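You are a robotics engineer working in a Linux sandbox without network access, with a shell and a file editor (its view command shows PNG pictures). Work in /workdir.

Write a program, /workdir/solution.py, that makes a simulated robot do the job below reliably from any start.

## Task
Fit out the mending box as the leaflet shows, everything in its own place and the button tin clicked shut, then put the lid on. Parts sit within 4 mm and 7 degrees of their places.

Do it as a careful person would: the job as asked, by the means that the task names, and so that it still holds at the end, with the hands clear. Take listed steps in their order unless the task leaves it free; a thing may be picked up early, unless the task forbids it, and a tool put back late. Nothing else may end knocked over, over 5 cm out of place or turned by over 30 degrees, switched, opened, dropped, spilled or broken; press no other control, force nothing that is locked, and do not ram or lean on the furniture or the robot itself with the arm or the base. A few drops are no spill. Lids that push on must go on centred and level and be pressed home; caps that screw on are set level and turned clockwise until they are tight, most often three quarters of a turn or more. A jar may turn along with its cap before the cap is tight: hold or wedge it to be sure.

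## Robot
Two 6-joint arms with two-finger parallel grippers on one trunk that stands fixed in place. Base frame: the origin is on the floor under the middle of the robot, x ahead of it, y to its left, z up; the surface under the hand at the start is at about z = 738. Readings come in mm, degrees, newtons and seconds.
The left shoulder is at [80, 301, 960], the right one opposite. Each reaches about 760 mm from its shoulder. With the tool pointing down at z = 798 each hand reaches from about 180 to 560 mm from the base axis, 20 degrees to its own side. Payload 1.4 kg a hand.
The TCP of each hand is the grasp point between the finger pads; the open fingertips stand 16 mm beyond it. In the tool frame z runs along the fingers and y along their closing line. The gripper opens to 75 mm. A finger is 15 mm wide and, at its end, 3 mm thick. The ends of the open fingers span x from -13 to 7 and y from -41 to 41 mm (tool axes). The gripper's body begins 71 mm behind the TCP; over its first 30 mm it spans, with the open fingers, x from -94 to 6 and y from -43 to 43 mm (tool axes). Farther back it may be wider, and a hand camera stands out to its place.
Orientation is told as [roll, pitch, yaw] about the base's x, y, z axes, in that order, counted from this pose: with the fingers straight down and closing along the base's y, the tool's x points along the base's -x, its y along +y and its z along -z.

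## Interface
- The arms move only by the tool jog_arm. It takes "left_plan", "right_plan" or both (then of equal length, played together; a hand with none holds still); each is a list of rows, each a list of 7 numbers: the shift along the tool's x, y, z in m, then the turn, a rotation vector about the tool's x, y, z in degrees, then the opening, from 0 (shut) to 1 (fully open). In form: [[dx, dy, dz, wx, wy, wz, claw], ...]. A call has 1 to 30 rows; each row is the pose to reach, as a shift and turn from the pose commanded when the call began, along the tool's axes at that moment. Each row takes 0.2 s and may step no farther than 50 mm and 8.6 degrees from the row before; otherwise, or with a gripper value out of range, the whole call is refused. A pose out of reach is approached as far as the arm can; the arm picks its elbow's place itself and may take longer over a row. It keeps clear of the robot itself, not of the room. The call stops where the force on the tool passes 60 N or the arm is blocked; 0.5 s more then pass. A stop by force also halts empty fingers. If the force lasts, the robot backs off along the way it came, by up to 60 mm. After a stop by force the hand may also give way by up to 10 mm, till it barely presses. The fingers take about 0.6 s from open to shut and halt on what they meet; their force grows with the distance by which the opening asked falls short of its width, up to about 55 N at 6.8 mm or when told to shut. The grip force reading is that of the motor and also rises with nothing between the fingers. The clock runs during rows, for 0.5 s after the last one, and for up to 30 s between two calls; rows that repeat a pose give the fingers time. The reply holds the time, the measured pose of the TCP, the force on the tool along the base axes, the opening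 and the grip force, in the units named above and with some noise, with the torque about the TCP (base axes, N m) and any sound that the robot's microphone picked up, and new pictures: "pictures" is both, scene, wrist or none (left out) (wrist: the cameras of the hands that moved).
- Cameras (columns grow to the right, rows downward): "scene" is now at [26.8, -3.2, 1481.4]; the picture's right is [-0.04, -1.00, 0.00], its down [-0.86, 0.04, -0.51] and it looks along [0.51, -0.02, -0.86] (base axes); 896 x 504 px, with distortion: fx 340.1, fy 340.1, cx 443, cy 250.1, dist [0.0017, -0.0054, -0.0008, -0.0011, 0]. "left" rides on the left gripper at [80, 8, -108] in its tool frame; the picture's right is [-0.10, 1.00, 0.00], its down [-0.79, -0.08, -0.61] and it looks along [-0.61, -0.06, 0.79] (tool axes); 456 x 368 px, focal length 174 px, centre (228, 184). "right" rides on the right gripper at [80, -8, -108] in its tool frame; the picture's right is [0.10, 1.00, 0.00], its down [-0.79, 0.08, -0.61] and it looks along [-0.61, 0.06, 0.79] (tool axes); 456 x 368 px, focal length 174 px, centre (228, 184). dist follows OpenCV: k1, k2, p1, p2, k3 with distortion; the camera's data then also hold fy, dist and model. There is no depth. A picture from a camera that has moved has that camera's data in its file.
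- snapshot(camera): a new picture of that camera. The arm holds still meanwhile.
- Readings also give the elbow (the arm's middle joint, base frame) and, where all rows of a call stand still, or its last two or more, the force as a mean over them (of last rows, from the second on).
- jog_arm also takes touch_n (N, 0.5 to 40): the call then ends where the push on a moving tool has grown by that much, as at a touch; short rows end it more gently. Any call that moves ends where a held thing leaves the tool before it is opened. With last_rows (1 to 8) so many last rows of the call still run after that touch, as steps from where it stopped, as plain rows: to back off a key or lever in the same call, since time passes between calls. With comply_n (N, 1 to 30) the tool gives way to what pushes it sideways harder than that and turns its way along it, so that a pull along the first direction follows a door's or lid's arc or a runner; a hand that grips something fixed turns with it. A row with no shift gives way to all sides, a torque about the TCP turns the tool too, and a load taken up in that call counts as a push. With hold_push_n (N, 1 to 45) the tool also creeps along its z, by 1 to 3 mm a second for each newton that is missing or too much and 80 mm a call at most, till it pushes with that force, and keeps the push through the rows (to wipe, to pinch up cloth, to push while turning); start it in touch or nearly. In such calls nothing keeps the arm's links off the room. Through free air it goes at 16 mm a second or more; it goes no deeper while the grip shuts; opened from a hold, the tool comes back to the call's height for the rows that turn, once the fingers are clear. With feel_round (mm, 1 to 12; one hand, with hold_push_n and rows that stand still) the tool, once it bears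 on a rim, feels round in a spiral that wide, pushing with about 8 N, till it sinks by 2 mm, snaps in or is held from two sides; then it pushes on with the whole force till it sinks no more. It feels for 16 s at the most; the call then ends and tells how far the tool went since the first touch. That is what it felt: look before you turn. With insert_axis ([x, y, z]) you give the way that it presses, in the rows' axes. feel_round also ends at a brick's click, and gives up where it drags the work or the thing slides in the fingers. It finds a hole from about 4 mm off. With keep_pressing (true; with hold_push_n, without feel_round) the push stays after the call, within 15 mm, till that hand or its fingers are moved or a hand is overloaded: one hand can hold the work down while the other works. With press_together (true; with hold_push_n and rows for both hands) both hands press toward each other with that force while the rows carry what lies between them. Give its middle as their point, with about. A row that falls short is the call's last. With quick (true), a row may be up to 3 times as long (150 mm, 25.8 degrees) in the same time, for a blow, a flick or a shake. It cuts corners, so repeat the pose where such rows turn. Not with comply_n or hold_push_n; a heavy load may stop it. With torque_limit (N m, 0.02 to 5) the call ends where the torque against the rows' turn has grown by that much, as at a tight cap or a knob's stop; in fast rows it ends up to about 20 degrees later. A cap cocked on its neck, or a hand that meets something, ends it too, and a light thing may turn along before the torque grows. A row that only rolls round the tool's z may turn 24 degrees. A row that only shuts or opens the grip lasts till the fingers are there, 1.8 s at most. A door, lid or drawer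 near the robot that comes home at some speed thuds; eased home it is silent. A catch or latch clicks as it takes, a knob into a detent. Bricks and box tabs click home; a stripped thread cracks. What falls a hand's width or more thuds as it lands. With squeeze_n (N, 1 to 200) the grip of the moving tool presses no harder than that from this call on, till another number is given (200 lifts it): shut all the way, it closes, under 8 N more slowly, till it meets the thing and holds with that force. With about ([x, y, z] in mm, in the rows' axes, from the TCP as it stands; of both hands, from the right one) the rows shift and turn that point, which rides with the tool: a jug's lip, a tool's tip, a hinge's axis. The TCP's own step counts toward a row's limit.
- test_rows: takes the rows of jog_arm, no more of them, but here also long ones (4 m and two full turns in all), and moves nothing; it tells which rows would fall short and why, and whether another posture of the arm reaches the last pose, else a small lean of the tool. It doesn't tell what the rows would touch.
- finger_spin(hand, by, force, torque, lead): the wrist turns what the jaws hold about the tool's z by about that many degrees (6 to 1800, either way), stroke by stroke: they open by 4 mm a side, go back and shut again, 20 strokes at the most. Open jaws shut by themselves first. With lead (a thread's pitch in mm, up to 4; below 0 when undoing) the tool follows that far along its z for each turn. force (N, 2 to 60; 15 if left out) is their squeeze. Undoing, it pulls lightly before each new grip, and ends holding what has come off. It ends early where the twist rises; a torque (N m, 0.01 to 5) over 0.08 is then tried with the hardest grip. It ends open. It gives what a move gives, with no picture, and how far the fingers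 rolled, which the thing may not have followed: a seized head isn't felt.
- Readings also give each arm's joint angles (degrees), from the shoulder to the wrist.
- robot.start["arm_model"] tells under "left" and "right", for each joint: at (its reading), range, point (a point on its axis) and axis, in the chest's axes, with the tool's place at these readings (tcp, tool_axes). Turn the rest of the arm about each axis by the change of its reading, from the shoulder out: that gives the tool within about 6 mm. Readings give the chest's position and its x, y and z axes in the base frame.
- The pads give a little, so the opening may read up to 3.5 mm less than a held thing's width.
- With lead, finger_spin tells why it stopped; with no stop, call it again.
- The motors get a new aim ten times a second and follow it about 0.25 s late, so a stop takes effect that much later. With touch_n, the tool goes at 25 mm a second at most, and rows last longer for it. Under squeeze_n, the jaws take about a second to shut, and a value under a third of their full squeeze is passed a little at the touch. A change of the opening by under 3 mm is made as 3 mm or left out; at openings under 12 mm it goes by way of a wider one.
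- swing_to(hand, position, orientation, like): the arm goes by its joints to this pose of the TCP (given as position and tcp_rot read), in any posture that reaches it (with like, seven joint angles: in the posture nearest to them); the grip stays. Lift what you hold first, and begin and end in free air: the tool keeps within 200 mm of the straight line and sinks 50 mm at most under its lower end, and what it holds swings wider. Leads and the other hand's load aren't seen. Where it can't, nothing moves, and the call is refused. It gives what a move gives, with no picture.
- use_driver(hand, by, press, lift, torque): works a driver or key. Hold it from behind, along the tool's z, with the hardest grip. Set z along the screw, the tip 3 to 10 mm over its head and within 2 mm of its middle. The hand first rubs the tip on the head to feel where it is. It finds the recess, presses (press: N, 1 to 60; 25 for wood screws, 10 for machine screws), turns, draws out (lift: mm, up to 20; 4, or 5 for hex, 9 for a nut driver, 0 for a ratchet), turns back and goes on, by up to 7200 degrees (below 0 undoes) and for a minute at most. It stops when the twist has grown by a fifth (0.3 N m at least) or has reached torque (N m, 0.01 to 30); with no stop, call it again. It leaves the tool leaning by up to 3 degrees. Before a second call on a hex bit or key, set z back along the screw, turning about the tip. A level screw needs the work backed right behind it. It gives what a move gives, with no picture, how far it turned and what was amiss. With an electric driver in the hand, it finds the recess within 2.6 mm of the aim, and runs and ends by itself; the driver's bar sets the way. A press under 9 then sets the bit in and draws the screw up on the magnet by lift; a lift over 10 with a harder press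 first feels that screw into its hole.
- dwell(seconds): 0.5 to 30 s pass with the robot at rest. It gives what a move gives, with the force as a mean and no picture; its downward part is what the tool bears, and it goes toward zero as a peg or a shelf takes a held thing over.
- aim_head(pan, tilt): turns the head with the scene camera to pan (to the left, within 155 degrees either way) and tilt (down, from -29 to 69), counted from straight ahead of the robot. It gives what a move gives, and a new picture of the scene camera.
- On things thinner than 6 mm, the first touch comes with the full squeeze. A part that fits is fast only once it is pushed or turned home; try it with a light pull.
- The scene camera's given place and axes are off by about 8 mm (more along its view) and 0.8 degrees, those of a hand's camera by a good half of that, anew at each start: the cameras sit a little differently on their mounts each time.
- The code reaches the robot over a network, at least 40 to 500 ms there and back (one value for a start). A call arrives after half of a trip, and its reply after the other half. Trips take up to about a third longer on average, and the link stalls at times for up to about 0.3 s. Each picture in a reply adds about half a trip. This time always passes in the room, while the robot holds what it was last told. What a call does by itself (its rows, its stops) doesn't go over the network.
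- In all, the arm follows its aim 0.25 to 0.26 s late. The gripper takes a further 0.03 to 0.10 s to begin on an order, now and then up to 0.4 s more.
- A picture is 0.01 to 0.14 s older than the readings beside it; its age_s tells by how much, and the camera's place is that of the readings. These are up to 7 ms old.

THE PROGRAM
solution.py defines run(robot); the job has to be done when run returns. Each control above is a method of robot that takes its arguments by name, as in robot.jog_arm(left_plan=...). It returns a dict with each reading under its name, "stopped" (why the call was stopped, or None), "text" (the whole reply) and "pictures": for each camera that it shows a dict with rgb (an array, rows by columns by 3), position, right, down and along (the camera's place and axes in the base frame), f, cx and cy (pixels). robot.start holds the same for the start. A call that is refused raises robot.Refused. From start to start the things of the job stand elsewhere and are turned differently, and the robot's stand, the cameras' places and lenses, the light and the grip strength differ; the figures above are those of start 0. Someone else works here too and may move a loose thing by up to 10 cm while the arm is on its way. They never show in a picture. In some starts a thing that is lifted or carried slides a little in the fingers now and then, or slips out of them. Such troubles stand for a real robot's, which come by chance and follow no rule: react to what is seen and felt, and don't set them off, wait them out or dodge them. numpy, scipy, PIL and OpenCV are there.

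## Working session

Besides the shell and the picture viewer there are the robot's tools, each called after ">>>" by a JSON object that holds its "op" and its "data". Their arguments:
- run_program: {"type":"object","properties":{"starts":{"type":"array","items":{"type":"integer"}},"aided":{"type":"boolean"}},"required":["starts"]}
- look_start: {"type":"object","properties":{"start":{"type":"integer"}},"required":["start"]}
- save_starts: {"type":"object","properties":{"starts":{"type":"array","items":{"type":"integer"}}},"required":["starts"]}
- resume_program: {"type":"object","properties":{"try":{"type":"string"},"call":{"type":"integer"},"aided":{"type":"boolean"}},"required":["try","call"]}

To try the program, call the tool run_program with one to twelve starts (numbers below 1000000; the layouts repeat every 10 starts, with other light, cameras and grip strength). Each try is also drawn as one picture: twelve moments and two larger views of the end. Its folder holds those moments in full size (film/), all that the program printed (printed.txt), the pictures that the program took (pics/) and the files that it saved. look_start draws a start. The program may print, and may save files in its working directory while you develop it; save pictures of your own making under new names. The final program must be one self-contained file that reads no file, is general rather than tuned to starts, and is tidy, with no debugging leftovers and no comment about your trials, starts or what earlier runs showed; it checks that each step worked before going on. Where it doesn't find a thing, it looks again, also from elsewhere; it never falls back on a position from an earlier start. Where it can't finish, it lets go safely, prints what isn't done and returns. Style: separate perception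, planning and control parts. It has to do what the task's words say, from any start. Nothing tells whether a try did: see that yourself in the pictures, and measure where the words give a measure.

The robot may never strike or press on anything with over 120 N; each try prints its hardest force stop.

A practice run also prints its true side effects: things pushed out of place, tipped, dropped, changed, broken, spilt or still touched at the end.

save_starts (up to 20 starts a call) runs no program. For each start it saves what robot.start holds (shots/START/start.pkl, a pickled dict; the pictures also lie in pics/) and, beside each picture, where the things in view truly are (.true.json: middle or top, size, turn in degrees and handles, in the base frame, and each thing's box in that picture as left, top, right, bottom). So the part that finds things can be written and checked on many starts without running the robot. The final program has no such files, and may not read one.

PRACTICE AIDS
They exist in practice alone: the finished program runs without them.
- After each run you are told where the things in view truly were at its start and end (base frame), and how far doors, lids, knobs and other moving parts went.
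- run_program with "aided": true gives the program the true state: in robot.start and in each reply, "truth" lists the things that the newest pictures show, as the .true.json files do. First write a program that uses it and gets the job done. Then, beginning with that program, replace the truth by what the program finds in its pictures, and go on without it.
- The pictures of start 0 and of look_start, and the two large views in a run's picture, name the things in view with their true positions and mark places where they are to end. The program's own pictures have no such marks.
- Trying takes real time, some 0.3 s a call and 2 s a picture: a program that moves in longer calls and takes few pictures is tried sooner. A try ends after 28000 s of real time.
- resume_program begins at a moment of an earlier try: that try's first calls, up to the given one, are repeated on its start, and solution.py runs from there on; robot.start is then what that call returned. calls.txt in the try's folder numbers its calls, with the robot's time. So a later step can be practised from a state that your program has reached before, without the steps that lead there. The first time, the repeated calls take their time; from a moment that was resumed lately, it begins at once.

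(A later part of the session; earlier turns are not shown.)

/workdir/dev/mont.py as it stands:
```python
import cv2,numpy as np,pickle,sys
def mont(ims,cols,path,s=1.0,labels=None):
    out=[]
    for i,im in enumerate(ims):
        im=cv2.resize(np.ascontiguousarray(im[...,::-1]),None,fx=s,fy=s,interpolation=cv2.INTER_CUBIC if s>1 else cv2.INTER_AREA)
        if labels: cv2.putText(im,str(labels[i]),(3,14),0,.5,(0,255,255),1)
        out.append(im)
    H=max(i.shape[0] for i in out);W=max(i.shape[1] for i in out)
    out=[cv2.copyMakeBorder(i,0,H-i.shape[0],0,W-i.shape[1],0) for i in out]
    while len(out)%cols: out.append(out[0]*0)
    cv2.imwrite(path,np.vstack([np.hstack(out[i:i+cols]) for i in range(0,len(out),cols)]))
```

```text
truly, at the end (base frame, mm): mending box middle [530.0, 41.0, 764.0], turned -98.0 degrees; long divider middle [496.0, -216.0, 761.0], turned -7.0 degrees; short divider middle [459.0, -159.0, 761.0], turned -7.0 degrees; short divider middle [541.0, -195.0, 761.0], turned -7.0 degrees; mending box lid middle [483.0, -317.0, 773.0], turned -7.0 degrees; white thread reel middle [586.0, 244.0, 767.0], turned -43.0 degrees; yellow thread reel middle [465.0, 291.0, 767.0], turned -16.0 degrees; red thread reel middle [652.0, 427.0, 767.0], turned -59.0 degrees; green thread reel middle [569.0, 389.0, 767.0], turned -97.0 degrees; blue thread reel middle [628.0, 247.0, 767.0], turned -97.0 degrees; black thread reel middle [807.0, 378.0, 761.0], turned 119.0 degrees; gold thimble middle [372.0, 260.0, 752.0], turned -169.0 degrees; silver thimble middle [448.0, 436.0, 749.0], turned -141.0 degrees; green needle case middle [508.0, 320.0, 772.0], turned -81.0 degrees; purple needle case middle [501.0, 464.0, 772.0], turned -97.0 degrees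; pin cushion middle [577.0, 455.0, 768.0], turned -97.0 degrees
2, -0.2] w 75.0 None
25 box l t 46.5 real 1.5 cmd [456. 117. 895.] err [ 0.1 -0.3 -0.5] [-0.  -0.   0.2] F [-1.8, 1.4, -0.8] w 75.0 None
26 box l t 49.1 real 1.8 cmd [520.  90. 828.] err [ 0.7 -0.1  0.8] [-0.1  0.  -0.3] F [0.7, 0.2, -0.1] w 75.0 None
27 box l t 51.1 real 1.7 cmd [515.  40. 836.] err [ 0.6  0.5 -0.8] [ 0.2 -0.   0.2] F [-2.2, 0.9, -0.3] w 75.0 None
28 box l t 52.8 real 1.2 cmd [559. -12. 846.] err [-0.2  1.1 -1.9] [-0.1  0.   0.1] F [2.4, -1.6, -0.2] w 75.0 None
29 box l t 54.8 real 1.4 cmd [496.   5. 836.] err [ 0.  -0.5 -1.3] [-0.1 -0.2  0.1] F [2.0, -1.8, -0.5] w 75.0 None
30 box l t 56.3 real 1.2 cmd [534. 106. 828.] err [ 0.8 -0.3 -1.4] [-0.1 -0.   0. ] F [-0.7, 0.6, 0.0] w 75.0 None
31 box l t 59.2 real 1.9 cmd [518.  97. 842.] err [-0.3 -1.  -0.7] [-0.   0.3 -0.3] F [1.8, -1.2, 0.6] w 75.0 None
32 box l t 60.4 real 0.8 cmd [517.  97. 832.] err [-1.7 -0.2  0.2] [-0.  -0.   0.1] F [-2.7, 1.0, 0.7] w 75.0 None
33 box l t 61.3 real 1.0 cmd [509.  97. 832.] err [-0.3  0.1 -2.3] [ 0.1  0.2 -0. ] F [-0.2, 0.5, 0.0] w 75.0 None
34 box l t 62.3 real 0.8 cmd [517.  97. 832.] err [-0.9  0.1 -0.7] [-0.  -0.1  0.1] F [-2.7, 1.5, -0.5] w 75.0 None
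35 box l t 63.3 real 0.8 cmd [517. 105. 832.] err [-0.8  0.3 -1.6] [0.1 0.1 0.2] F [2.6, -1.9, 0.4] w 75.0 None
36 box l t 64.2 real 0.7 cmd [517.  97. 832.] err [ 0.3  0.4 -0.7] [-0.  -0.1 -0. ] F [-1.9, 2.3, -0.2] w 75.0 None
37 box l t 65.2 real 0.7 cmd [517.  97. 840.] err [ 0.2 -0.4 -1.5] [-0. -0. -0.] F [1.2, 0.2, -0.7] w 75.0 None
38 box l t 66.1 real 0.8 cmd [517.  97. 832.] err [-0.3 -0.8  0.1] [-0. -0. -0.] F [0.8, -0.3, 0.5] w 75.0 None
39 gold thimble l t 68.0 real 1.5 cmd [357. 262. 840.] err [ 1.7 -0.3 -1.6] [-0.1  0.   0.1] F [1.2, -0.1, -0.1] w 75.0 None
40 white thread reel l t 70.0 real 2.0 cmd [572. 246. 850.] err [-1.8 -1.   1.3] [ 0.   0.1 -0. ] F [-2.0, 0.7, -0.9] w 75.0 None
41 blue thread reel l t 71.1 real 0.8 cmd [614. 248. 858.] err [-1.4 -0.4  0.7] [ 0.1  0.1 -0. ] F [3.8, -0.9, 0.0] w 75.0 None
42 pin cushion l t 73.1 real 1.5 cmd [563. 451. 850.] err [-0.7 -1.  -0.5] [ 0.1 -0.1 -0.1] F [-3.8, -0.7, -0.7] w 75.0 None
43 green needle case l t 74.7 real 1.3 cmd [493. 319. 840.] err [1.2 0.8 0.3] [-0.   0.1  0. ] F [-1.4, 0.8, 0.0] w 75.0 None
44 silver thimble l t 76.2 real 1.1 cmd [434. 431. 840.] err [-1.4 -0.  -0.4] [-0.   0.3  0.2] F [1.5, 0.3, -0.9] w 75.0 None
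45  l t 78.1 real 1.1 cmd [300. 300. 950.] err [ 0.7  0.2 -0.6] [-0.1  0.1 -0.1] F [1.2, -0.3, 0.1] w 75.0 None

start 2: the program ran to its end; ended at 84 s after 45 calls; force stops 0; side effects: none; picture: runs/004_start2/film.png
truly, at the start (base frame, mm): mending box middle [531.0, 27.0, 767.0], turned -94.0 degrees; long divider middle [498.0, -239.0, 765.0], turned 0.0 degrees; short divider middle [449.0, -188.0, 765.0], turned 0.0 degrees; short divider middle [546.0, -213.0, 765.0], turned 0.0 degrees; mending box lid middle [498.0, -347.0, 776.0], turned 0.0 degrees; white thread reel middle [586.0, 303.0, 757.0], turned -11.0 degrees; yellow thread reel middle [389.0, 242.0, 770.0], turned -129.0 degrees; red thread reel middle [764.0, 350.0, 764.0], turned -32.0 degrees; green thread reel middle [541.0, 368.0, 770.0], turned -14.0 degrees; blue thread reel middle [682.0, -19.0, 764.0], turned -172.0 degrees; black thread reel middle [735.0, 399.0, 764.0], turned 99.0 degrees; gold thimble middle [319.0, 294.0, 748.0], turned 61.0 degrees; silver thimble middle [401.0, 384.0, 753.0], turned -50.0 degrees; green needle case middle [585.0, 363.0, 775.0], turned -43.0 degrees; purple needle case middle [485.0, 436.0, 775.0], turned -91.0 degrees; pin cushion middle [555.0, 434.0, 771.0], turned -91.0 degrees
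truly, at the end (base frame, mm): mending box middle [531.0, 27.0, 767.0], turned -94.0 degrees; long divider middle [498.0, -239.0, 765.0], turned 0.0 degrees; short divider middle [449.0, -188.0, 765.0], turned 0.0 degrees; short divider middle [546.0, -213.0, 765.0], turned 0.0 degrees; mending box lid middle [498.0, -347.0, 776.0], turned 0.0 degrees; white thread reel middle [586.0, 303.0, 757.0], turned -11.0 degrees; yellow thread reel middle [389.0, 242.0, 770.0], turned -129.0 degrees; red thread reel middle [764.0, 350.0, 764.0], turned -32.0 degrees; green thread reel middle [541.0, 368.0, 770.0], turned -14.0 degrees; blue thread reel middle [682.0, -19.0, 764.0], turned -172.0 degrees; black thread reel middle [735.0, 399.0, 764.0], turned 99.0 degrees; gold thimble middle [319.0, 294.0, 748.0], turned 61.0 degrees; silver thimble middle [401.0, 384.0, 753.0], turned -50.0 degrees; green needle case middle [585.0, 363.0, 775.0], turned -43.0 degrees; purple needle case middle [485.0, 436.0, 775.0], turned -91.0 degrees; pin cushion middle [555.0, 434.0, 771.0], turned -91.0 degrees
-0.6] w 74.9 None
25 box l t 48.2 real 1.9 cmd [458. 104. 900.] err [-1.   2.1  1.8] [-0.1 -0.   0.1] F [3.0, -2.1, 0.5] w 74.9 None
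26 box l t 51.0 real 1.8 cmd [521.  76. 834.] err [0.2 0.4 1.8] [-0.1  0.  -0.2] F [2.2, -0.4, -0.3] w 74.9 None
27 box l t 53.0 real 1.5 cmd [516.  27. 840.] err [-1.8  0.1 -0.7] [0.1 0.3 0.5] F [-0.9, 0.5, -0.6] w 74.9 None
28 box l t 55.0 real 1.4 cmd [560. -26. 851.] err [-0.6 -1.2  0.4] [0.2 0.3 0.1] F [2.3, -0.8, -0.8] w 74.9 None
29 box l t 57.0 real 1.4 cmd [498.  -9. 840.] err [-1.6 -0.5 -1.2] [-0.1  0.2 -0.2] F [1.1, -1.0, 0.4] w 74.9 None
30 box l t 58.5 real 1.3 cmd [535.  91. 834.] err [-1.3 -2.8 -0.1] [-0.3  0.  -0. ] F [1.1, -1.4, 0.7] w 74.9 None
31 box l t 61.5 real 1.9 cmd [519.  83. 848.] err [-1.1 -0.8 -1.1] [-0.1  0.2 -0.4] F [2.1, -1.8, 0.0] w 74.9 None
32 box l t 62.7 real 0.9 cmd [518.  83. 837.] err [-0.2 -1.1  1.2] [-0.3 -0.3 -0.3] F [-2.6, 1.8, 0.4] w 74.9 None
33 box l t 64.1 real 1.1 cmd [510.  83. 837.] err [-0.4  0.9 -0.4] [-0.2  0.1 -0.2] F [-2.8, 0.8, -0.7] w 74.9 None
34 box l t 65.1 real 0.8 cmd [518.  83. 837.] err [ 0.2 -1.   0.7] [-0.3 -0.1  0.1] F [-2.8, 1.4, -0.8] w 74.9 None
35 box l t 66.1 real 0.8 cmd [518.  91. 837.] err [-1.  -0.2 -2.2] [-0.   0.2  0.2] F [1.7, -1.4, -0.5] w 74.9 None
36 box l t 67.1 real 0.7 cmd [518.  83. 837.] err [-0.3 -0.3  1. ] [-0.2 -0.1  0. ] F [-2.8, 3.0, 0.7] w 74.9 None
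37 box l t 68.1 real 0.7 cmd [518.  83. 845.] err [ 0.3 -0.4 -0.1] [-0.2 -0.   0. ] F [0.9, -1.1, -0.2] w 74.9 None
38 box l t 69.1 real 0.9 cmd [518.  83. 837.] err [-1.7  0.2 -0.6] [-0.   0.2  0. ] F [3.1, -0.7, -0.2] w 74.9 None
39 gold thimble l t 71.5 real 1.5 cmd [304. 294. 845.] err [-2.4  0.3  0.3] [0.  0.2 0. ] F [0.4, -0.4, -0.2] w 74.9 None
40 white thread reel l t 73.7 real 1.4 cmd [572. 303. 856.] err [ 0.5 -0.5 -1.4] [ 0.  -0.1 -0.2] F [-2.8, 0.1, -0.3] w 74.9 None
41 blue thread reel l t 76.2 real 1.7 cmd [618.  14. 873.] err [ 1.6 -0.5  0.5] [-0.3 -0.1  0.1] F [1.3, -1.1, 0.2] w 74.9 None
42 pin cushion l t 79.2 real 1.9 cmd [541. 430. 852.] err [ 2.  -0.5 -1.2] [-0.3 -0.1  0. ] F [-3.3, -1.1, 0.1] w 74.9 None
43 green needle case l t 80.4 real 1.1 cmd [571. 361. 856.] err [ 1.1 -0.2  0.6] [ 0.  -0.   0.2] F [-0.6, 0.1, -0.1] w 74.9 None
44 silver thimble l t 82.2 real 1.3 cmd [386. 380. 845.] err [-1.1 -2.1  0.2] [-0.1  0.2  0.1] F [1.1, 1.0, -0.1] w 74.9 None
45  l t 83.8 real 0.9 cmd [300. 300. 950.] err [ 0.8  2.  -0.7] [-0.3 -0.3 -0. ] F [0.4, -0.1, -0.1] w 74.9 None

start 4: the program ran to its end; ended at 75 s after 45 calls; force stops 0; side effects: none; picture: runs/004_start4/film.png
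truly, at the start (base frame, mm): mending box middle [389.0, 184.0, 779.0], turned -80.0 degrees; long divider middle [406.0, -73.0, 776.0], turned 11.0 degrees; short divider middle [348.0, -22.0, 776.0], turned 13.0 degrees; short divider middle [419.0, -39.0, 776.0], turned 11.0 degrees; mending box lid middle [425.0, -197.0, 795.0], turned 11.0 degrees; white thread reel middle [364.0, 389.0, 782.0], turned -80.0 degrees; yellow thread reel middle [254.0, 384.0, 782.0], turned 66.0 degrees; red thread reel middle [387.0, 684.0, 776.0], turned 64.0 degrees; green thread reel middle [339.0, 527.0, 782.0], turned -80.0 degrees; blue thread reel middle [500.0, 467.0, 776.0], turned -9.0 degrees; black thread reel middle [485.0, 691.0, 776.0], turned 16.0 degrees; gold thimble middle [189.0, 343.0, 764.0], turned -77.0 degrees; silver thimble middle [150.0, 527.0, 767.0], turned 135.0 degrees; green needle case middle [278.0, 466.0, 788.0], turned -125.0 degrees; purple needle case middle [248.0, 582.0, 788.0], turned -80.0 degrees; pin cushion middle [326.0, 596.0, 783.0], turned -80.0 degrees
truly, at the end (base frame, mm): mending box middle [389.0, 184.0, 779.0], turned -80.0 degrees; long divider middle [406.0, -73.0, 776.0], turned 11.0 degrees; short divider middle [348.0, -22.0, 776.0], turned 13.0 degrees; short divider middle [419.0, -39.0, 776.0], turned 11.0 degrees; mending box lid middle [425.0, -197.0, 795.0], turned 11.0 degrees; white thread reel middle [364.0, 389.0, 782.0], turned -80.0 degrees; yellow thread reel middle [254.0, 384.0, 782.0], turned 66.0 degrees; red thread reel middle [387.0, 684.0, 776.0], turned 64.0 degrees; green thread reel middle [339.0, 527.0, 782.0], turned -80.0 degrees; blue thread reel middle [500.0, 467.0, 776.0],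 turned -9.0 degrees; black thread reel middle [485.0, 691.0, 776.0], turned 16.0 degrees; gold thimble middle [189.0, 343.0, 764.0], turned -77.0 degrees; silver thimble middle [150.0, 527.0, 767.0], turned 135.0 degrees; green needle case middle [278.0, 466.0, 788.0], turned -125.0 degrees; purple needle case middle [248.0, 582.0, 788.0], turned -80.0 degrees; pin cushion middle [326.0, 596.0, 783.0], turned -80.0 degrees
-0.   0.3] F [0.9, 0.4, 0.4] w 75.0 None
25 box l t 45.2 real 0.9 cmd [314. 257. 909.] err [-0.   0.2  1.1] [-0.1 -0.1  0.4] F [0.1, 1.0, 0.5] w 75.0 None
26 box l t 47.7 real 1.7 cmd [382. 231. 839.] err [-0.5  0.4  1.6] [-0.1 -0.  -0.2] F [-1.0, 0.3, 0.9] w 75.0 None
27 box l t 49.8 real 1.6 cmd [374. 181. 839.] err [ 0.4 -0.5 -0.1] [-0.1 -0.   0. ] F [-1.5, -0.3, -0.4] w 75.0 None
28 box l t 51.5 real 1.2 cmd [416. 130. 846.] err [-0.2  0.9  0.8] [ 0.1 -0.   0.2] F [-2.0, 0.3, 0.0] w 75.0 None
29 box l t 53.4 real 1.3 cmd [354. 148. 839.] err [ 0.1 -0.   0.5] [-0.4  0.2  0.1] F [0.4, 0.3, -0.4] w 75.0 None
30 box l t 54.6 real 1.2 cmd [389. 249. 839.] err [0.7 0.8 0.8] [0.2 0.1 0.3] F [0.7, 0.1, -1.0] w 75.0 None
31 box l t 57.5 real 1.9 cmd [376. 237. 856.] err [ 0.4 -0.3  0.2] [-0.   0.2 -0.2] F [1.7, -0.4, 0.0] w 75.0 None
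32 box l t 58.8 real 1.0 cmd [374. 237. 842.] err [0.2 0.3 0.7] [-0.1 -0.1  0. ] F [-1.3, 0.7, -0.3] w 75.0 None
33 box l t 59.8 real 1.0 cmd [366. 237. 842.] err [-0.1  0.1 -0.2] [0.  0.1 0. ] F [2.0, 0.3, -0.9] w 75.0 None
34 box l t 60.7 real 0.7 cmd [374. 237. 842.] err [-0.3 -0.   0. ] [-0.  -0.2  0.2] F [-0.6, 0.4, 0.3] w 75.0 None
35 box l t 61.6 real 0.8 cmd [374. 245. 842.] err [ 0.1  0.9 -0.4] [ 0.1 -0.   0.3] F [0.4, -0.9, 1.7] w 75.0 None
36 box l t 62.5 real 0.7 cmd [374. 237. 842.] err [0.3 1.9 0.5] [-0.  -0.1  0.1] F [0.3, 0.5, -1.0] w 75.0 None
37 box l t 63.4 real 0.7 cmd [374. 237. 850.] err [ 0.1  1.7 -1. ] [-0.  -0.   0.1] F [-0.5, 0.1, -1.2] w 75.0 None
38 box l t 64.2 real 0.8 cmd [374. 237. 842.] err [1.  1.8 1.4] [-0.  -0.1  0.1] F [0.8, -0.5, 0.8] w 75.0 None
39 gold thimble l t 65.7 real 1.4 cmd [285. 340. 854.] err [-0.8  1.8 -0.2] [ 0.3 -0.1  0.1] F [1.3, 0.0, 0.0] w 75.0 None
40 white thread reel l t 66.8 real 0.9 cmd [350. 385. 854.] err [-0.3 -0.9  0.8] [ 0.1 -0.1 -0. ] F [-1.3, 0.1, 0.5] w 75.0 None
41 blue thread reel l t 68.3 real 1.2 cmd [486. 462. 854.] err [ 0.8 -1.6 -0.1] [-0.2 -0.2  0. ] F [-2.5, 0.1, 1.6] w 75.0 None
42 pin cushion l t 70.2 real 1.4 cmd [316. 585. 854.] err [-0.7  1.3 -2.4] [-0.1  0.3  0. ] F [0.9, 0.0, -0.4] w 75.0 None
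43 green needle case l t 71.7 real 1.3 cmd [288. 457. 854.] err [-0.8  1.3  0.2] [-0.4  0.4  0.2] F [1.5, 0.7, 0.2] w 75.0 None
44 silver thimble l t 72.9 real 1.0 cmd [289. 517. 854.] err [0.3 0.4 0.4] [ 0.1 -0.1 -0.1] F [-1.0, -1.0, 0.2] w 75.0 None
45  l t 74.8 real 1.1 cmd [300. 300. 950.] err [0.7 1.3 0.4] [-0.3 -0.1  0.2] F [1.0, 0.6, -1.1] w 75.0 None

start 5: the program ran to its end; ended at 74 s after 45 calls; force stops 0; side effects: none; picture: runs/004_start5/film.png
truly, at the start (base frame, mm): mending box middle [478.0, -118.0, 773.0], turned -102.0 degrees; long divider middle [380.0, -354.0, 771.0], turned -14.0 degrees; short divider middle [351.0, -292.0, 771.0], turned -14.0 degrees; short divider middle [427.0, -338.0, 771.0], turned -14.0 degrees; mending box lid middle [355.0, -458.0, 783.0], turned -14.0 degrees; white thread reel middle [532.0, 83.0, 776.0], turned -102.0 degrees; yellow thread reel middle [456.0, 127.0, 776.0], turned 60.0 degrees; red thread reel middle [604.0, 205.0, 776.0], turned 143.0 degrees; green thread reel middle [560.0, 218.0, 776.0], turned -102.0 degrees; blue thread reel middle [632.0, 49.0, 776.0], turned 6.0 degrees; black thread reel middle [801.0, 194.0, 770.0], turned 161.0 degrees; gold thimble middle [384.0, 296.0, 758.0], turned -66.0 degrees; silver thimble middle [392.0, 90.0, 761.0], turned -119.0 degrees; green needle case middle [469.0, 167.0, 782.0], turned -102.0 degrees; purple needle case middle [494.0, 333.0, 782.0], turned -163.0 degrees; pin cushion middle [574.0, 286.0, 777.0], turned -102.0 degrees
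truly, at the end (base frame, mm): mending box middle [478.0, -118.0, 773.0], turned -102.0 degrees; long divider middle [380.0, -354.0, 771.0], turned -14.0 degrees; short divider middle [351.0, -292.0, 771.0], turned -14.0 degrees; short divider middle [427.0, -338.0, 771.0], turned -14.0 degrees; mending box lid middle [355.0, -458.0, 783.0], turned -14.0 degrees; white thread reel middle [532.0, 83.0, 776.0], turned -102.0 degrees; yellow thread reel middle [456.0, 127.0, 776.0], turned 60.0 degrees; red thread reel middle [604.0, 205.0, 776.0], turned 143.0 degrees; green thread reel middle [560.0, 218.0, 776.0], turned -102.0 degrees; blue thread reel middle [632.0, 49.0, 776.0], turned 6.0 degrees; black thread reel middle [801.0, 194.0, 770.0], turned 161.0 degrees; gold thimble middle [384.0, 296.0, 758.0], turned -66.0 degrees; silver thimble middle [392.0, 90.0, 761.0], turned -119.0 degrees; green needle case middle [469.0, 167.0, 782.0], turned -102.0 degrees; purple needle case middle [494.0, 333.0, 782.0], turned -163.0 degrees; pin cushion middle [574.0, 286.0, 777.0], turned -102.0 degrees
5.1 None
25 box l t 42.9 real 1.6 cmd [407. -38. 910.] err [ 0.9 -0.6  1.1] [-0.2 -0.4  0.5] F [-1.0, 1.8, 0.0] w 75.1 None
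26 box l t 45.5 real 1.9 cmd [465. -65. 844.] err [-0.3 -0.   0.3] [-0.1  0.  -0.1] F [0.4, -0.4, 0.4] w 75.1 None
27 box l t 47.4 real 1.4 cmd [ 464. -115.  850.] err [0.  0.8 1.5] [-0.1 -0.1  0.5] F [1.9, -2.1, 0.1] w 75.1 None
28 box l t 49.0 real 1.2 cmd [ 511. -170.  864.] err [-0.6  1.5  0.3] [0.3 0.2 0.2] F [-1.8, 2.0, 0.8] w 75.1 None
29 box l t 50.8 real 1.4 cmd [ 449. -154.  854.] err [-0.4 -0.1  0.2] [ 0.   0.3 -0. ] F [-1.5, 2.0, -0.4] w 75.1 None
30 box l t 52.4 real 1.3 cmd [486. -55. 844.] err [-0.6  0.1 -0.7] [-0.3  0.2  0.1] F [-2.7, 2.9, 0.1] w 75.1 None
31 box l t 55.2 real 1.9 cmd [468. -59. 850.] err [-0.9  0.7 -1.7] [ 0.3  0.  -0.2] F [-0.1, 0.3, 0.0] w 75.1 None
32 box l t 56.2 real 1.0 cmd [467. -59. 847.] err [ 0.3 -0.4  0.1] [-0.1 -0.4 -0.2] F [-2.6, 2.0, -0.1] w 75.1 None
33 box l t 57.0 real 0.7 cmd [459. -59. 847.] err [-0.8  0.9 -1.4] [ 0.1  0.1 -0.3] F [2.2, -2.9, -0.1] w 75.1 None
34 box l t 57.8 real 0.7 cmd [467. -59. 847.] err [-0.9 -0.9  0.1] [-0.1 -0.2 -0.1] F [-2.2, 2.1, -0.3] w 75.1 None
35 box l t 58.6 real 0.7 cmd [467. -51. 847.] err [-1.2  0.7 -1.1] [ 0.3  0.  -0.1] F [3.0, -2.1, 0.5] w 75.1 None
36 box l t 59.4 real 0.6 cmd [467. -59. 847.] err [0.7 0.6 1.2] [-0.1 -0.3 -0.2] F [-1.6, 1.9, 0.1] w 75.1 None
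37 box l t 60.2 real 0.7 cmd [467. -59. 855.] err [-0.   0.8  0.6] [ 0.  -0.1 -0.3] F [-1.3, 1.2, -1.0] w 75.1 None
38 box l t 61.0 real 0.9 cmd [467. -59. 847.] err [-0.9  1.5 -0.5] [ 0.2  0.1 -0.3] F [1.1, -1.1, -0.6] w 75.1 None
39 gold thimble l t 63.6 real 1.8 cmd [369. 296. 848.] err [-0.2 -1.5  0. ] [ 0.1 -0.2  0. ] F [2.7, -0.3, -0.4] w 75.1 None
40 white thread reel l t 65.6 real 1.4 cmd [519.  89. 855.] err [-0.1 -0.2 -0.4] [-0.3 -0.1  0.3] F [-2.5, 1.4, 0.6] w 75.1 None
41 blue thread reel l t 67.6 real 1.5 cmd [621.  54. 872.] err [-1.2 -0.  -1.1] [ 0.1  0.3 -0. ] F [-2.8, 0.8, -0.6] w 75.1 None
42 pin cushion l t 69.6 real 1.4 cmd [559. 286. 855.] err [ 1.  -0.9  1.3] [ 0.1 -0.3 -0. ] F [1.0, -0.4, -0.5] w 75.1 None
43 green needle case l t 71.0 real 1.1 cmd [455. 172. 848.] err [ 0.1 -0.1 -0.7] [ 0.1 -0.   0.1] F [0.1, -0.1, -0.3] w 75.1 None
44 silver thimble l t 72.2 real 1.1 cmd [379.  98. 848.] err [-0.7 -0.6 -1.2] [-0.1  0.1  0.1] F [0.8, -0.2, -0.1] w 75.1 None
45  l t 74.0 real 1.0 cmd [300. 300. 950.] err [ 0.8 -0.6 -0.3] [ 0.1 -0.2 -0.2] F [0.7, 0.6, 1.1] w 75.1 None

start 6: the program ran to its end; ended at 74 s after 45 calls; force stops 0; side effects: none; picture: runs/004_start6/film.png
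truly, at the start (base frame, mm): mending box middle [448.0, 4.0, 775.0], turned 172.0 degrees; long divider middle [404.0, -254.0, 774.0], turned -12.0 degrees; short divider middle [369.0, -188.0, 774.0], turned -12.0 degrees; short divider middle [457.0, -237.0, 774.0], turned -12.0 degrees; mending box lid middle [379.0, -371.0, 785.0], turned -12.0 degrees; white thread reel middle [500.0, 180.0, 778.0], turned -102.0 degrees; yellow thread reel middle [455.0, 207.0, 778.0], turned 4.0 degrees; red thread reel middle [797.0, 226.0, 772.0], turned 163.0 degrees; green thread reel middle [527.0, 305.0, 778.0], turned -102.0 degrees; blue thread reel middle [578.0, 211.0, 778.0], turned -136.0 degrees; black thread reel middle [726.0, 417.0, 772.0], turned -145.0 degrees; gold thimble middle [403.0, 361.0, 764.0], turned 176.0 degrees; silver thimble middle [395.0, 414.0, 776.0], turned -64.0 degrees; green needle case middle [443.0, 257.0, 783.0], turned -102.0 degrees; purple needle case middle [469.0, 382.0, 783.0], turned -102.0 degrees; pin cushion middle [540.0, 367.0, 779.0], turned -102.0 degrees
truly, at the end (base frame, mm): mending box middle [448.0, 4.0, 775.0], turned 172.0 degrees; long divider middle [404.0, -254.0, 774.0], turned -12.0 degrees; short divider middle [369.0, -188.0, 774.0], turned -12.0 degrees; short divider middle [457.0, -237.0, 774.0], turned -12.0 degrees; mending box lid middle [379.0, -371.0, 785.0], turned -12.0 degrees; white thread reel middle [500.0, 180.0, 778.0], turned -102.0 degrees; yellow thread reel middle [414.0, 267.0, 766.0], turned 20.0 degrees; red thread reel middle [797.0, 226.0, 772.0], turned 163.0 degrees; green thread reel middle [527.0, 305.0, 778.0], turned -102.0 degrees; blue thread reel middle [578.0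, 211.0, 778.0], turned -136.0 degrees; black thread reel middle [726.0, 417.0, 772.0], turned -145.0 degrees; gold thimble middle [403.0, 361.0, 764.0], turned 176.0 degrees; silver thimble middle [395.0, 414.0, 776.0], turned -64.0 degrees; green needle case middle [443.0, 257.0, 783.0], turned -102.0 degrees; purple needle case middle [469.0, 382.0, 783.0], turned -102.0 degrees; pin cushion middle [540.0, 367.0, 779.0], turned -102.0 degrees
] w 74.9 None
25 box l t 44.0 real 1.4 cmd [376.  83. 907.] err [ 0.3  1.3 -2.3] [-0.  -0.   0.4] F [0.5, -1.3, -0.6] w 74.9 None
26 box l t 46.6 real 1.7 cmd [436.  55. 837.] err [-0.8  0.4  1.7] [ 0.2  0.1 -0.3] F [-0.8, 0.1, -0.9] w 74.9 None
27 box l t 48.5 real 1.5 cmd [433.   6. 837.] err [-1.6  0.5  0.4] [-0.1 -0.2  0.1] F [0.3, -0.8, 0.1] w 74.9 None
28 box l t 50.3 real 1.3 cmd [477. -47. 851.] err [-0.5  0.9 -1.9] [ 0.4 -0.2  0.2] F [2.9, -3.2, 0.5] w 74.9 None
29 box l t 52.2 real 1.3 cmd [416. -31. 840.] err [ 0.5  0.4 -0.1] [-0.   0.3  0. ] F [0.8, 0.3, -0.1] w 74.9 None
30 box l t 53.6 real 1.2 cmd [454.  68. 837.] err [-1.2  1.   0.2] [ 0.1 -0.   0.1] F [1.9, -1.6, -0.3] w 74.9 None
31 box l t 56.5 real 1.9 cmd [437.  61. 854.] err [-0.4  0.2 -0.4] [-0.1  0.3 -0.3] F [1.7, -0.9, 0.1] w 74.9 None
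32 box l t 57.7 real 1.0 cmd [435.  62. 840.] err [0.3 0.4 0.3] [-0.1 -0.1 -0.2] F [-2.4, 1.6, -0.4] w 74.9 None
33 box l t 58.6 real 0.9 cmd [427.  62. 840.] err [-0.2  1.  -0.9] [ 0.1  0.3 -0.2] F [1.0, -1.2, -0.1] w 74.9 None
34 box l t 59.7 real 0.8 cmd [435.  62. 840.] err [-0.6 -0.2 -0.4] [-0.1 -0.  -0. ] F [-1.0, 0.3, -0.4] w 74.9 None
35 box l t 60.5 real 0.7 cmd [435.  70. 840.] err [-1.9  0.5 -2. ] [ 0.1  0.2 -0. ] F [1.1, -0.3, -0.5] w 74.9 None
36 box l t 61.4 real 0.7 cmd [435.  62. 840.] err [-0.5  0.6 -0.8] [-0.1 -0.1 -0.2] F [-1.6, 0.9, -0.1] w 74.9 None
37 box l t 62.2 real 0.7 cmd [435.  62. 848.] err [-0.4  0.3 -1.9] [-0.   0.1 -0.2] F [-0.5, -0.4, -0.2] w 74.9 None
38 box l t 63.1 real 0.8 cmd [435.  62. 840.] err [-0.1 -0.  -0.2] [-0.  -0.  -0.2] F [0.1, -0.1, -0.3] w 74.9 None
39 gold thimble l t 65.3 real 3.0 cmd [388. 358. 852.] err [ 0.8  3.9 -1. ] [ 0.2 -0.3 -0.2] F [-0.2, -0.6, 0.2] w 74.9 None
40 white thread reel l t 67.0 real 1.3 cmd [486. 184. 852.] err [ 1.  -1.5  4.1] [-0.1 -0.2  0.3] F [-0.6, 0.1, -0.4] w 74.9 None
41 blue thread reel l t 68.2 real 1.0 cmd [564. 213. 862.] err [ 1.4  0.2 -1. ] [ 0.1 -0.1 -0.1] F [-3.0, 0.0, -0.1] w 74.9 None
42 pin cushion l t 69.7 real 1.2 cmd [525. 365. 856.] err [ 1.9 -2.2 -3.1] [ 0.  -0.2 -0.1] F [3.3, 0.2, 0.2] w 74.9 None
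43 green needle case l t 71.2 real 1.1 cmd [428. 259. 852.] err [ 0.5 -1.1 -0.2] [-0.1  0.2 -0.1] F [1.8, -0.5, -0.5] w 74.9 None
44 silver thimble l t 72.6 real 1.2 cmd [381. 409. 852.] err [ 0.3 -0.2 -0.6] [-0.2  0.2 -0.3] F [0.0, -0.4, -1.3] w 74.9 None
45  l t 74.3 real 1.0 cmd [300. 300. 950.] err [ 0.5 -0.8 -0.8] [0. 0. 0.] F [1.5, 0.2, 0.1] w 74.9 None

start 7: the program ran to its end; ended at 86 s after 45 calls; force stops 0; side effects: none; picture: runs/004_start7/film.png
truly, at the start (base frame, mm): mending box middle [518.0, 61.0, 772.0], turned -104.0 degrees; long divider middle [405.0, -203.0, 770.0], turned -14.0 degrees; short divider middle [372.0, -136.0, 770.0], turned -14.0 degrees; short divider middle [459.0, -187.0, 770.0], turned -14.0 degrees; mending box lid middle [376.0, -320.0, 781.0], turned -14.0 degrees; white thread reel middle [550.0, 248.0, 775.0], turned -103.0 degrees; yellow thread reel middle [419.0, 261.0, 775.0], turned -87.0 degrees; red thread reel middle [799.0, 323.0, 769.0], turned -134.0 degrees; green thread reel middle [577.0, 371.0, 775.0], turned -102.0 degrees; blue thread reel middle [692.0, 248.0, 769.0], turned 177.0 degrees; black thread reel middle [616.0, 381.0, 762.0], turned -112.0 degrees; gold thimble middle [357.0, 217.0, 755.0], turned 145.0 degrees; silver thimble middle [491.0, 446.0, 758.0], turned -112.0 degrees; green needle case middle [461.0, 324.0, 780.0], turned 27.0 degrees; purple needle case middle [534.0, 330.0, 780.0], turned 1.0 degrees; pin cushion middle [592.0, 433.0, 776.0], turned -103.0 degrees
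truly, at the end (base frame, mm): mending box middle [518.0, 61.0, 772.0], turned -104.0 degrees; long divider middle [405.0, -203.0, 770.0], turned -14.0 degrees; short divider middle [372.0, -136.0, 770.0], turned -14.0 degrees; short divider middle [459.0, -187.0, 770.0], turned -14.0 degrees; mending box lid middle [376.0, -320.0, 781.0], turned -14.0 degrees; white thread reel middle [550.0, 248.0, 775.0], turned -103.0 degrees; yellow thread reel middle [419.0, 261.0, 775.0], turned -87.0 degrees; red thread reel middle [799.0, 323.0, 769.0], turned -134.0 degrees; green thread reel middle [577.0, 371.0, 775.0], turned -102.0 degrees; blue thread reel middle [692.0, 248.0, 769.0], turned 177.0 degrees; black thread reel middle [616.0, 381.0, 762.0], turned -112.0 degrees; gold thimble middle [357.0, 217.0, 755.0], turned 145.0 degrees; silver thimble middle [491.0, 446.0, 758.0], turned -112.0 degrees; green needle case middle [461.0, 324.0, 780.0], turned 27.0 degrees; purple needle case middle [534.0, 330.0, 780.0], turned 1.0 degrees; pin cushion middle [592.0, 433.0, 776.0], turned -103.0 degrees
 F [-1.4, 0.2, -0.3] w 75.0 None
25 box l t 50.3 real 1.4 cmd [444. 137. 904.] err [-0.1  1.  -1.6] [0.  0.1 0.2] F [-1.2, 1.6, -0.3] w 75.0 None
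26 box l t 53.1 real 1.8 cmd [508. 110. 834.] err [-0.2 -0.5  0.1] [ 0.3  0.3 -0.4] F [-2.0, 0.4, -0.7] w 75.0 None
27 box l t 55.2 real 1.6 cmd [503.  60. 841.] err [ 0.5  0.5 -2.3] [-0.1  0.   0.2] F [1.8, -1.1, 0.2] w 75.0 None
28 box l t 57.1 real 1.4 cmd [546.   8. 852.] err [-0.4  0.4 -0.6] [0.2 0.1 0.4] F [-1.6, 1.5, 0.3] w 75.0 None
29 box l t 59.2 real 1.4 cmd [484.  25. 841.] err [-0.  -0.5 -0.7] [-0.2  0.1  0. ] F [-2.3, 0.9, 0.4] w 75.0 None
30 box l t 60.9 real 1.4 cmd [521. 126. 834.] err [-1.4  0.9 -0.6] [-0.  -0.2  0.2] F [3.0, -1.4, -0.3] w 75.0 None
31 box l t 64.0 real 2.0 cmd [505. 116. 852.] err [-0.   0.6 -0.6] [-0.2  0.2 -0.4] F [2.7, -1.1, 0.0] w 75.0 None
32 box l t 65.6 real 1.1 cmd [504. 117. 838.] err [0.  0.1 2. ] [-0.1 -0.5 -0.3] F [0.4, -0.5, 0.7] w 75.0 None
33 box l t 66.7 real 1.0 cmd [496. 117. 838.] err [-0.3  0.3 -1. ] [-0.  -0.3 -0.3] F [1.9, 0.1, 0.5] w 75.0 None
34 box l t 67.8 real 0.8 cmd [504. 117. 838.] err [-1.2 -0.4  0. ] [-0.1  0.  -0.1] F [-2.2, 1.7, 1.1] w 75.0 None
35 box l t 68.9 real 0.8 cmd [504. 125. 838.] err [-0.9  0.6 -1.5] [0.  0.1 0. ] F [1.9, -1.3, 0.7] w 75.0 None
36 box l t 70.0 real 0.8 cmd [504. 117. 838.] err [-0.6  1.2 -0.2] [-0.  -0.1 -0.2] F [-3.4, 1.0, -0.1] w 75.0 None
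37 box l t 71.2 real 0.8 cmd [504. 117. 846.] err [-1.5  1.3 -1.2] [ 0.  -0.  -0.2] F [-0.9, 0.3, -0.2] w 75.0 None
38 box l t 72.3 real 1.0 cmd [504. 117. 838.] err [-0.7  1.   0.6] [ 0.  -0.  -0.2] F [-1.6, 0.4, 0.6] w 75.0 None
39 gold thimble l t 74.2 real 1.3 cmd [343. 221. 849.] err [-0.7 -0.3  0.6] [0.2 0.  0.1] F [1.8, -0.7, 0.7] w 75.0 None
40 white thread reel l t 76.2 real 1.3 cmd [535. 250. 852.] err [0.4 1.6 4.2] [-0.2 -0.1 -0.3] F [-0.7, 0.4, -0.6] w 75.0 None
41 blue thread reel l t 78.1 real 1.3 cmd [681. 249. 877.] err [-0.7  0.9  1. ] [ 0.2  0.1 -0.2] F [-4.0, 0.6, -0.3] w 75.0 None
42 pin cushion l t 80.3 real 1.6 cmd [578. 430. 863.] err [ 1.1 -1.5 -0.4] [-0.  -0.2  0. ] F [-3.0, 0.5, 0.5] w 75.0 None
43 green needle case l t 82.2 real 1.3 cmd [446. 323. 849.] err [1.6 0.8 1.2] [ 0.  -0.1 -0. ] F [1.9, 0.2, -0.9] w 75.0 None
44 silver thimble l t 83.9 real 1.2 cmd [477. 441. 849.] err [ 0.5 -0.1  1.1] [ 0.2 -0.3 -0.1] F [-1.7, -1.7, 0.0] w 75.0 None
45  l t 86.2 real 1.4 cmd [300. 300. 950.] err [ 0.5 -0.5 -1.8] [-0.  -0.1 -0.1] F [-0.4, 0.0, 0.3] w 75.0 None

start 8: the program ran to its end; ended at 82 s after 45 calls; force stops 0; side effects: none; picture: runs/004_start8/film.png
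truly, at the start (base frame, mm): mending box middle [425.0, 60.0, 774.0], turned -100.0 degrees; long divider middle [354.0, -180.0, 772.0], turned -14.0 degrees; short divider middle [325.0, -114.0, 772.0], turned -14.0 degrees; short divider middle [403.0, -163.0, 772.0], turned -14.0 degrees; mending box lid middle [324.0, -295.0, 783.0], turned -14.0 degrees; white thread reel middle [490.0, 243.0, 776.0], turned -102.0 degrees; yellow thread reel middle [377.0, 264.0, 776.0], turned 78.0 degrees; red thread reel middle [776.0, 454.0, 771.0], turned -166.0 degrees; green thread reel middle [517.0, 368.0, 776.0], turned -102.0 degrees; blue thread reel middle [652.0, 258.0, 771.0], turned 54.0 degrees; black thread reel middle [721.0, 349.0, 771.0], turned 147.0 degrees; gold thimble middle [435.0, 273.0, 762.0], turned -115.0 degrees; silver thimble middle [412.0, 519.0, 757.0], turned -178.0 degrees; green needle case middle [406.0, 321.0, 782.0], turned -176.0 degrees; purple needle case middle [459.0, 445.0, 782.0], turned -102.0 degrees; pin cushion middle [530.0, 430.0, 778.0], turned -102.0 degrees
truly, at the end (base frame, mm): mending box middle [425.0, 60.0, 774.0], turned -100.0 degrees; long divider middle [354.0, -180.0, 772.0], turned -14.0 degrees; short divider middle [325.0, -114.0, 772.0], turned -14.0 degrees; short divider middle [403.0, -163.0, 772.0], turned -14.0 degrees; mending box lid middle [324.0, -295.0, 783.0], turned -14.0 degrees; white thread reel middle [490.0, 243.0, 776.0], turned -102.0 degrees; yellow thread reel middle [377.0, 264.0, 776.0], turned 78.0 degrees; red thread reel middle [776.0, 454.0, 771.0], turned -166.0 degrees; green thread reel middle [517.0, 368.0, 776.0], turned -102.0 degrees; blue thread reel middle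 [652.0, 258.0, 771.0], turned 54.0 degrees; black thread reel middle [721.0, 349.0, 771.0], turned 147.0 degrees; gold thimble middle [435.0, 273.0, 762.0], turned -115.0 degrees; silver thimble middle [412.0, 519.0, 757.0], turned -178.0 degrees; green needle case middle [406.0, 321.0, 782.0], turned -176.0 degrees; purple needle case middle [459.0, 445.0, 782.0], turned -102.0 degrees; pin cushion middle [530.0, 430.0, 778.0], turned -102.0 degrees
  0.1  0.2] F [0.8, -0.3, 0.6] w 74.9 None
25 box l t 47.9 real 1.5 cmd [352. 137. 906.] err [-1.8  1.4  2.2] [-0.2 -0.1  0.1] F [-0.8, -0.2, 0.3] w 74.9 None
26 box l t 50.8 real 1.8 cmd [414. 110. 836.] err [0.1 2.  0.5] [ 0.1  0.1 -0. ] F [0.7, -0.2, -0.9] w 74.9 None
27 box l t 52.8 real 1.4 cmd [410.  61. 836.] err [0.7 1.2 0. ] [-0.2 -0.2  0. ] F [-1.7, 1.0, 0.1] w 74.9 None
28 box l t 54.6 real 1.6 cmd [453.   9. 843.] err [-0.7  0.2  0.8] [ 0.2 -0.   0.3] F [1.8, -0.1, 0.1] w 74.9 None
29 box l t 56.7 real 1.4 cmd [393.  25. 836.] err [-0.6  0.6 -1.4] [0.1 0.  0.2] F [1.7, -2.0, -0.3] w 74.9 None
30 box l t 58.3 real 1.1 cmd [430. 124. 836.] err [ 0.5 -2.1 -1. ] [0.2 0.2 0.3] F [-1.1, 0.2, 0.8] w 74.9 None
31 box l t 61.3 real 2.2 cmd [413. 116. 854.] err [-0.6  0.4 -0.6] [ 0.2  0.  -0. ] F [1.4, -1.9, -1.4] w 74.9 None
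32 box l t 62.7 real 1.1 cmd [412. 117. 840.] err [0.3 1.2 1. ] [-0.2  0.1 -0. ] F [-2.4, 0.0, -0.3] w 74.9 None
33 box l t 63.8 real 0.8 cmd [404. 117. 840.] err [-0.   2.  -0.8] [ 0.1  0.3 -0.1] F [1.6, -0.4, 0.6] w 74.9 None
34 box l t 64.8 real 0.9 cmd [412. 117. 840.] err [0.7 1.8 0.1] [-0.1  0.   0.1] F [-1.3, 1.4, -0.5] w 74.9 None
35 box l t 65.8 real 0.8 cmd [412. 125. 840.] err [0.1 0.8 0.6] [0.  0.2 0.1] F [1.4, -0.6, 0.1] w 74.9 None
36 box l t 66.8 real 0.8 cmd [412. 117. 840.] err [0.1 1.7 1. ] [ 0.  0. -0.] F [-1.7, -0.4, -1.4] w 74.9 None
37 box l t 67.9 real 0.7 cmd [412. 117. 848.] err [-1.2  1.9 -0.6] [ 0.   0.2 -0.1] F [1.4, 0.6, -0.4] w 74.9 None
38 box l t 68.9 real 0.7 cmd [412. 117. 840.] err [-0.8  2.4  0.8] [-0.1  0.  -0. ] F [0.3, 0.9, 1.3] w 74.9 None
39 gold thimble l t 70.6 real 1.3 cmd [420. 274. 851.] err [-0.  -2.8 -0.1] [ 0.1 -0.3 -0.1] F [-0.9, 0.7, -0.5] w 74.9 None
40 white thread reel l t 71.8 real 0.9 cmd [475. 245. 851.] err [ 0.8 -1.5 -1.4] [ 0.1 -0.2  0.1] F [-2.2, 0.2, -0.3] w 74.9 None
41 blue thread reel l t 73.6 real 1.2 cmd [639. 259. 872.] err [-2.9 -2.2 -0.9] [ 0.2  0.2 -0.1] F [-2.7, 0.3, 0.3] w 74.9 None
42 pin cushion l t 75.7 real 1.4 cmd [516. 426. 854.] err [-0.1  0.4 -2.6] [-0.2 -0.1 -0.1] F [-3.2, -0.4, -0.5] w 74.9 None
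43 green needle case l t 77.5 real 1.4 cmd [391. 320. 851.] err [-2.3 -2.5  1.1] [0.1 0.3 0. ] F [1.3, -0.3, 0.8] w 74.9 None
44 silver thimble l t 79.3 real 1.2 cmd [399. 511. 851.] err [-0.2 -0.1 -0.2] [ 0.1 -0.1 -0.1] F [2.0, 0.8, 0.5] w 74.9 None
45  l t 81.5 real 1.2 cmd [300. 300. 950.] err [ 1.9  0.4 -0.1] [-0.1 -0.3  0.1] F [1.6, 0.1, 0.5] w 74.9 None

start 9: the program ran to its end; ended at 77 s after 45 calls; force stops 0; side effects: none; picture: runs/004_start9/film.png
truly, at the start (base frame, mm): mending box middle [539.0, 122.0, 770.0], turned 11.0 degrees; long divider middle [570.0, -145.0, 768.0], turned 11.0 degrees; short divider middle [512.0, -100.0, 768.0], turned 11.0 degrees; short divider middle [612.0, -109.0, 768.0], turned 11.0 degrees; mending box lid middle [591.0, -252.0, 780.0], turned 11.0 degrees; white thread reel middle [452.0, 326.0, 773.0], turned -157.0 degrees; yellow thread reel middle [372.0, 382.0, 773.0], turned -37.0 degrees; red thread reel middle [720.0, 567.0, 767.0], turned 147.0 degrees; green thread reel middle [530.0, 451.0, 773.0], turned -93.0 degrees; blue thread reel middle [577.0, 318.0, 773.0], turned -59.0 degrees; black thread reel middle [538.0, 590.0, 767.0], turned 102.0 degrees; gold thimble middle [335.0, 303.0, 755.0], turned 87.0 degrees; silver thimble middle [399.0, 561.0, 757.0], turned 114.0 degrees; green needle case middle [429.0, 370.0, 779.0], turned 169.0 degrees; purple needle case middle [475.0, 522.0, 779.0], turned 121.0 degrees; pin cushion middle [534.0, 522.0, 775.0], turned -93.0 degrees
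truly, at the end (base frame, mm): mending box middle [539.0, 122.0, 770.0], turned 11.0 degrees; long divider middle [570.0, -145.0, 768.0], turned 11.0 degrees; short divider middle [512.0, -100.0, 768.0], turned 11.0 degrees; short divider middle [612.0, -109.0, 768.0], turned 11.0 degrees; mending box lid middle [591.0, -252.0, 780.0], turned 11.0 degrees; white thread reel middle [452.0, 326.0, 773.0], turned -157.0 degrees; yellow thread reel middle [372.0, 382.0, 773.0], turned -37.0 degrees; red thread reel middle [720.0, 567.0, 767.0], turned 147.0 degrees; green thread reel middle [530.0, 451.0, 773.0], turned -93.0 degrees; blue thread reel middle [577.0, 318.0, 773.0], turned -59.0 degrees; black thread reel middle [538.0, 590.0, 767.0], turned 102.0 degrees; gold thimble middle [335.0, 303.0, 755.0], turned 87.0 degrees; silver thimble middle [399.0, 561.0, 757.0], turned 114.0 degrees; green needle case middle [429.0, 370.0, 779.0], turned 169.0 degrees; purple needle case middle [475.0, 522.0, 779.0], turned 121.0 degrees; pin cushion middle [534.0, 522.0, 775.0], turned -93.0 degrees
-0.5] w 74.9 None
25 box l t 45.1 real 1.4 cmd [464. 196. 899.] err [ 0.6 -0.5  0.8] [-0.1 -0.2  0.3] F [-2.5, 0.6, -0.7] w 74.9 None
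26 box l t 47.5 real 1.6 cmd [531. 170. 829.] err [-1.2  0.7  1.6] [-0.1  0.1 -0.4] F [-1.9, -0.3, 0.2] w 74.9 None
27 box l t 49.6 real 1.7 cmd [524. 119. 832.] err [0.9 0.8 0.9] [ 0.  -0.1  0.2] F [1.8, -0.2, 0.4] w 74.9 None
28 box l t 51.3 real 1.3 cmd [567.  68. 846.] err [-0.5  0.5 -1.8] [0.2 0.3 0.4] F [-1.3, 0.8, -0.5] w 74.9 None
29 box l t 53.1 real 1.4 cmd [503.  86. 832.] err [ 0.  -0.1  0.3] [-0.4  0.2  0.3] F [-1.6, 0.6, -0.6] w 74.9 None
30 box l t 54.5 real 1.4 cmd [540. 187. 829.] err [ 0.4  0.5 -0.1] [-0.1  0.   0.4] F [-2.9, 1.4, -0.3] w 74.9 None
31 box l t 57.4 real 1.9 cmd [526. 176. 846.] err [-1.1 -0.1 -0.7] [-0.2  0.3 -0.6] F [2.5, -0.3, -0.2] w 74.9 None
32 box l t 58.6 real 1.0 cmd [525. 176. 832.] err [0.  0.  0.3] [-0.1 -0.2 -0.1] F [-3.3, 0.5, 0.3] w 74.9 None
33 box l t 59.4 real 0.9 cmd [517. 176. 832.] err [-0.3 -0.1 -0.7] [-0.2 -0.1 -0.3] F [2.6, -0.7, -0.6] w 74.9 None
34 box l t 60.3 real 0.7 cmd [525. 176. 832.] err [-0.6 -0.6  0.5] [-0.3 -0.3 -0.2] F [-1.4, -0.1, -0.1] w 74.9 None
35 box l t 61.4 real 0.8 cmd [525. 184. 832.] err [-0.2 -0.6  0.3] [-0.2 -0.1  0. ] F [-3.4, 1.0, -0.2] w 74.9 None
36 box l t 62.2 real 0.7 cmd [525. 176. 832.] err [-0.1  0.2  0.3] [-0.2 -0.1 -0.2] F [-3.0, 1.4, 0.0] w 74.9 None
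37 box l t 63.0 real 0.8 cmd [525. 176. 840.] err [-0.3  0.6 -0.6] [-0.2  0.1 -0.2] F [-1.2, 1.7, -0.8] w 74.9 None
38 box l t 63.9 real 0.7 cmd [525. 176. 832.] err [-1.7  0.7 -0.9] [-0.2  0.1 -0.2] F [2.4, -1.1, 0.5] w 74.9 None
39 gold thimble l t 65.9 real 1.6 cmd [320. 303. 844.] err [-0.4  0.3 -0.3] [-0.   0.2  0.2] F [1.4, -0.1, -0.1] w 74.9 None
40 white thread reel l t 67.1 real 1.0 cmd [437. 325. 844.] err [-0.6 -0.2 -0.3] [ 0.1 -0.1 -0.2] F [-1.6, -1.1, 0.7] w 74.9 None
41 blue thread reel l t 68.8 real 1.3 cmd [562. 317. 851.] err [0.1 0.4 0.1] [ 0. -0.  0.] F [-3.3, 0.6, -0.8] w 74.9 None
42 pin cushion l t 70.6 real 1.4 cmd [521. 516. 851.] err [ 0.5 -0.4  0.1] [ 0.2 -0.2 -0.2] F [-3.2, -1.8, 0.0] w 74.9 None
43 green needle case l t 72.3 real 1.4 cmd [414. 367. 844.] err [-1.5  1.1 -0.1] [-0.2 -0.  -0.1] F [1.7, 0.0, -0.6] w 74.9 None
44 silver thimble l t 74.1 real 1.4 cmd [387. 552. 844.] err [-2.2  1.9  0.2] [ 0.3 -0.2 -0.2] F [-1.6, -2.3, -0.6] w 74.9 None
45  l t 76.5 real 1.3 cmd [300. 300. 950.] err [-0.3  0.2  0.6] [-0.  -0.1 -0.2] F [0.1, 1.1, 0.7] w 74.9 None
```

```bash
cd /workdir && python3 - <<'E'
exec(open('dev/dv.py').read())
log=pickle.load(open('runs/004_start3/log.pkl','rb'))
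mont([log[i]['pictures']['right']['rgb'][::-1,::-1][130:,60:400] for i in (47,48,49,50,51,52)],3,'v/a.png',1.8)
mont([log[i]['pictures']['right']['rgb'][::-1,::-1][110:] for i in (60,63)],1,'v/b.png',3)
E
```

```text
(no output)
```

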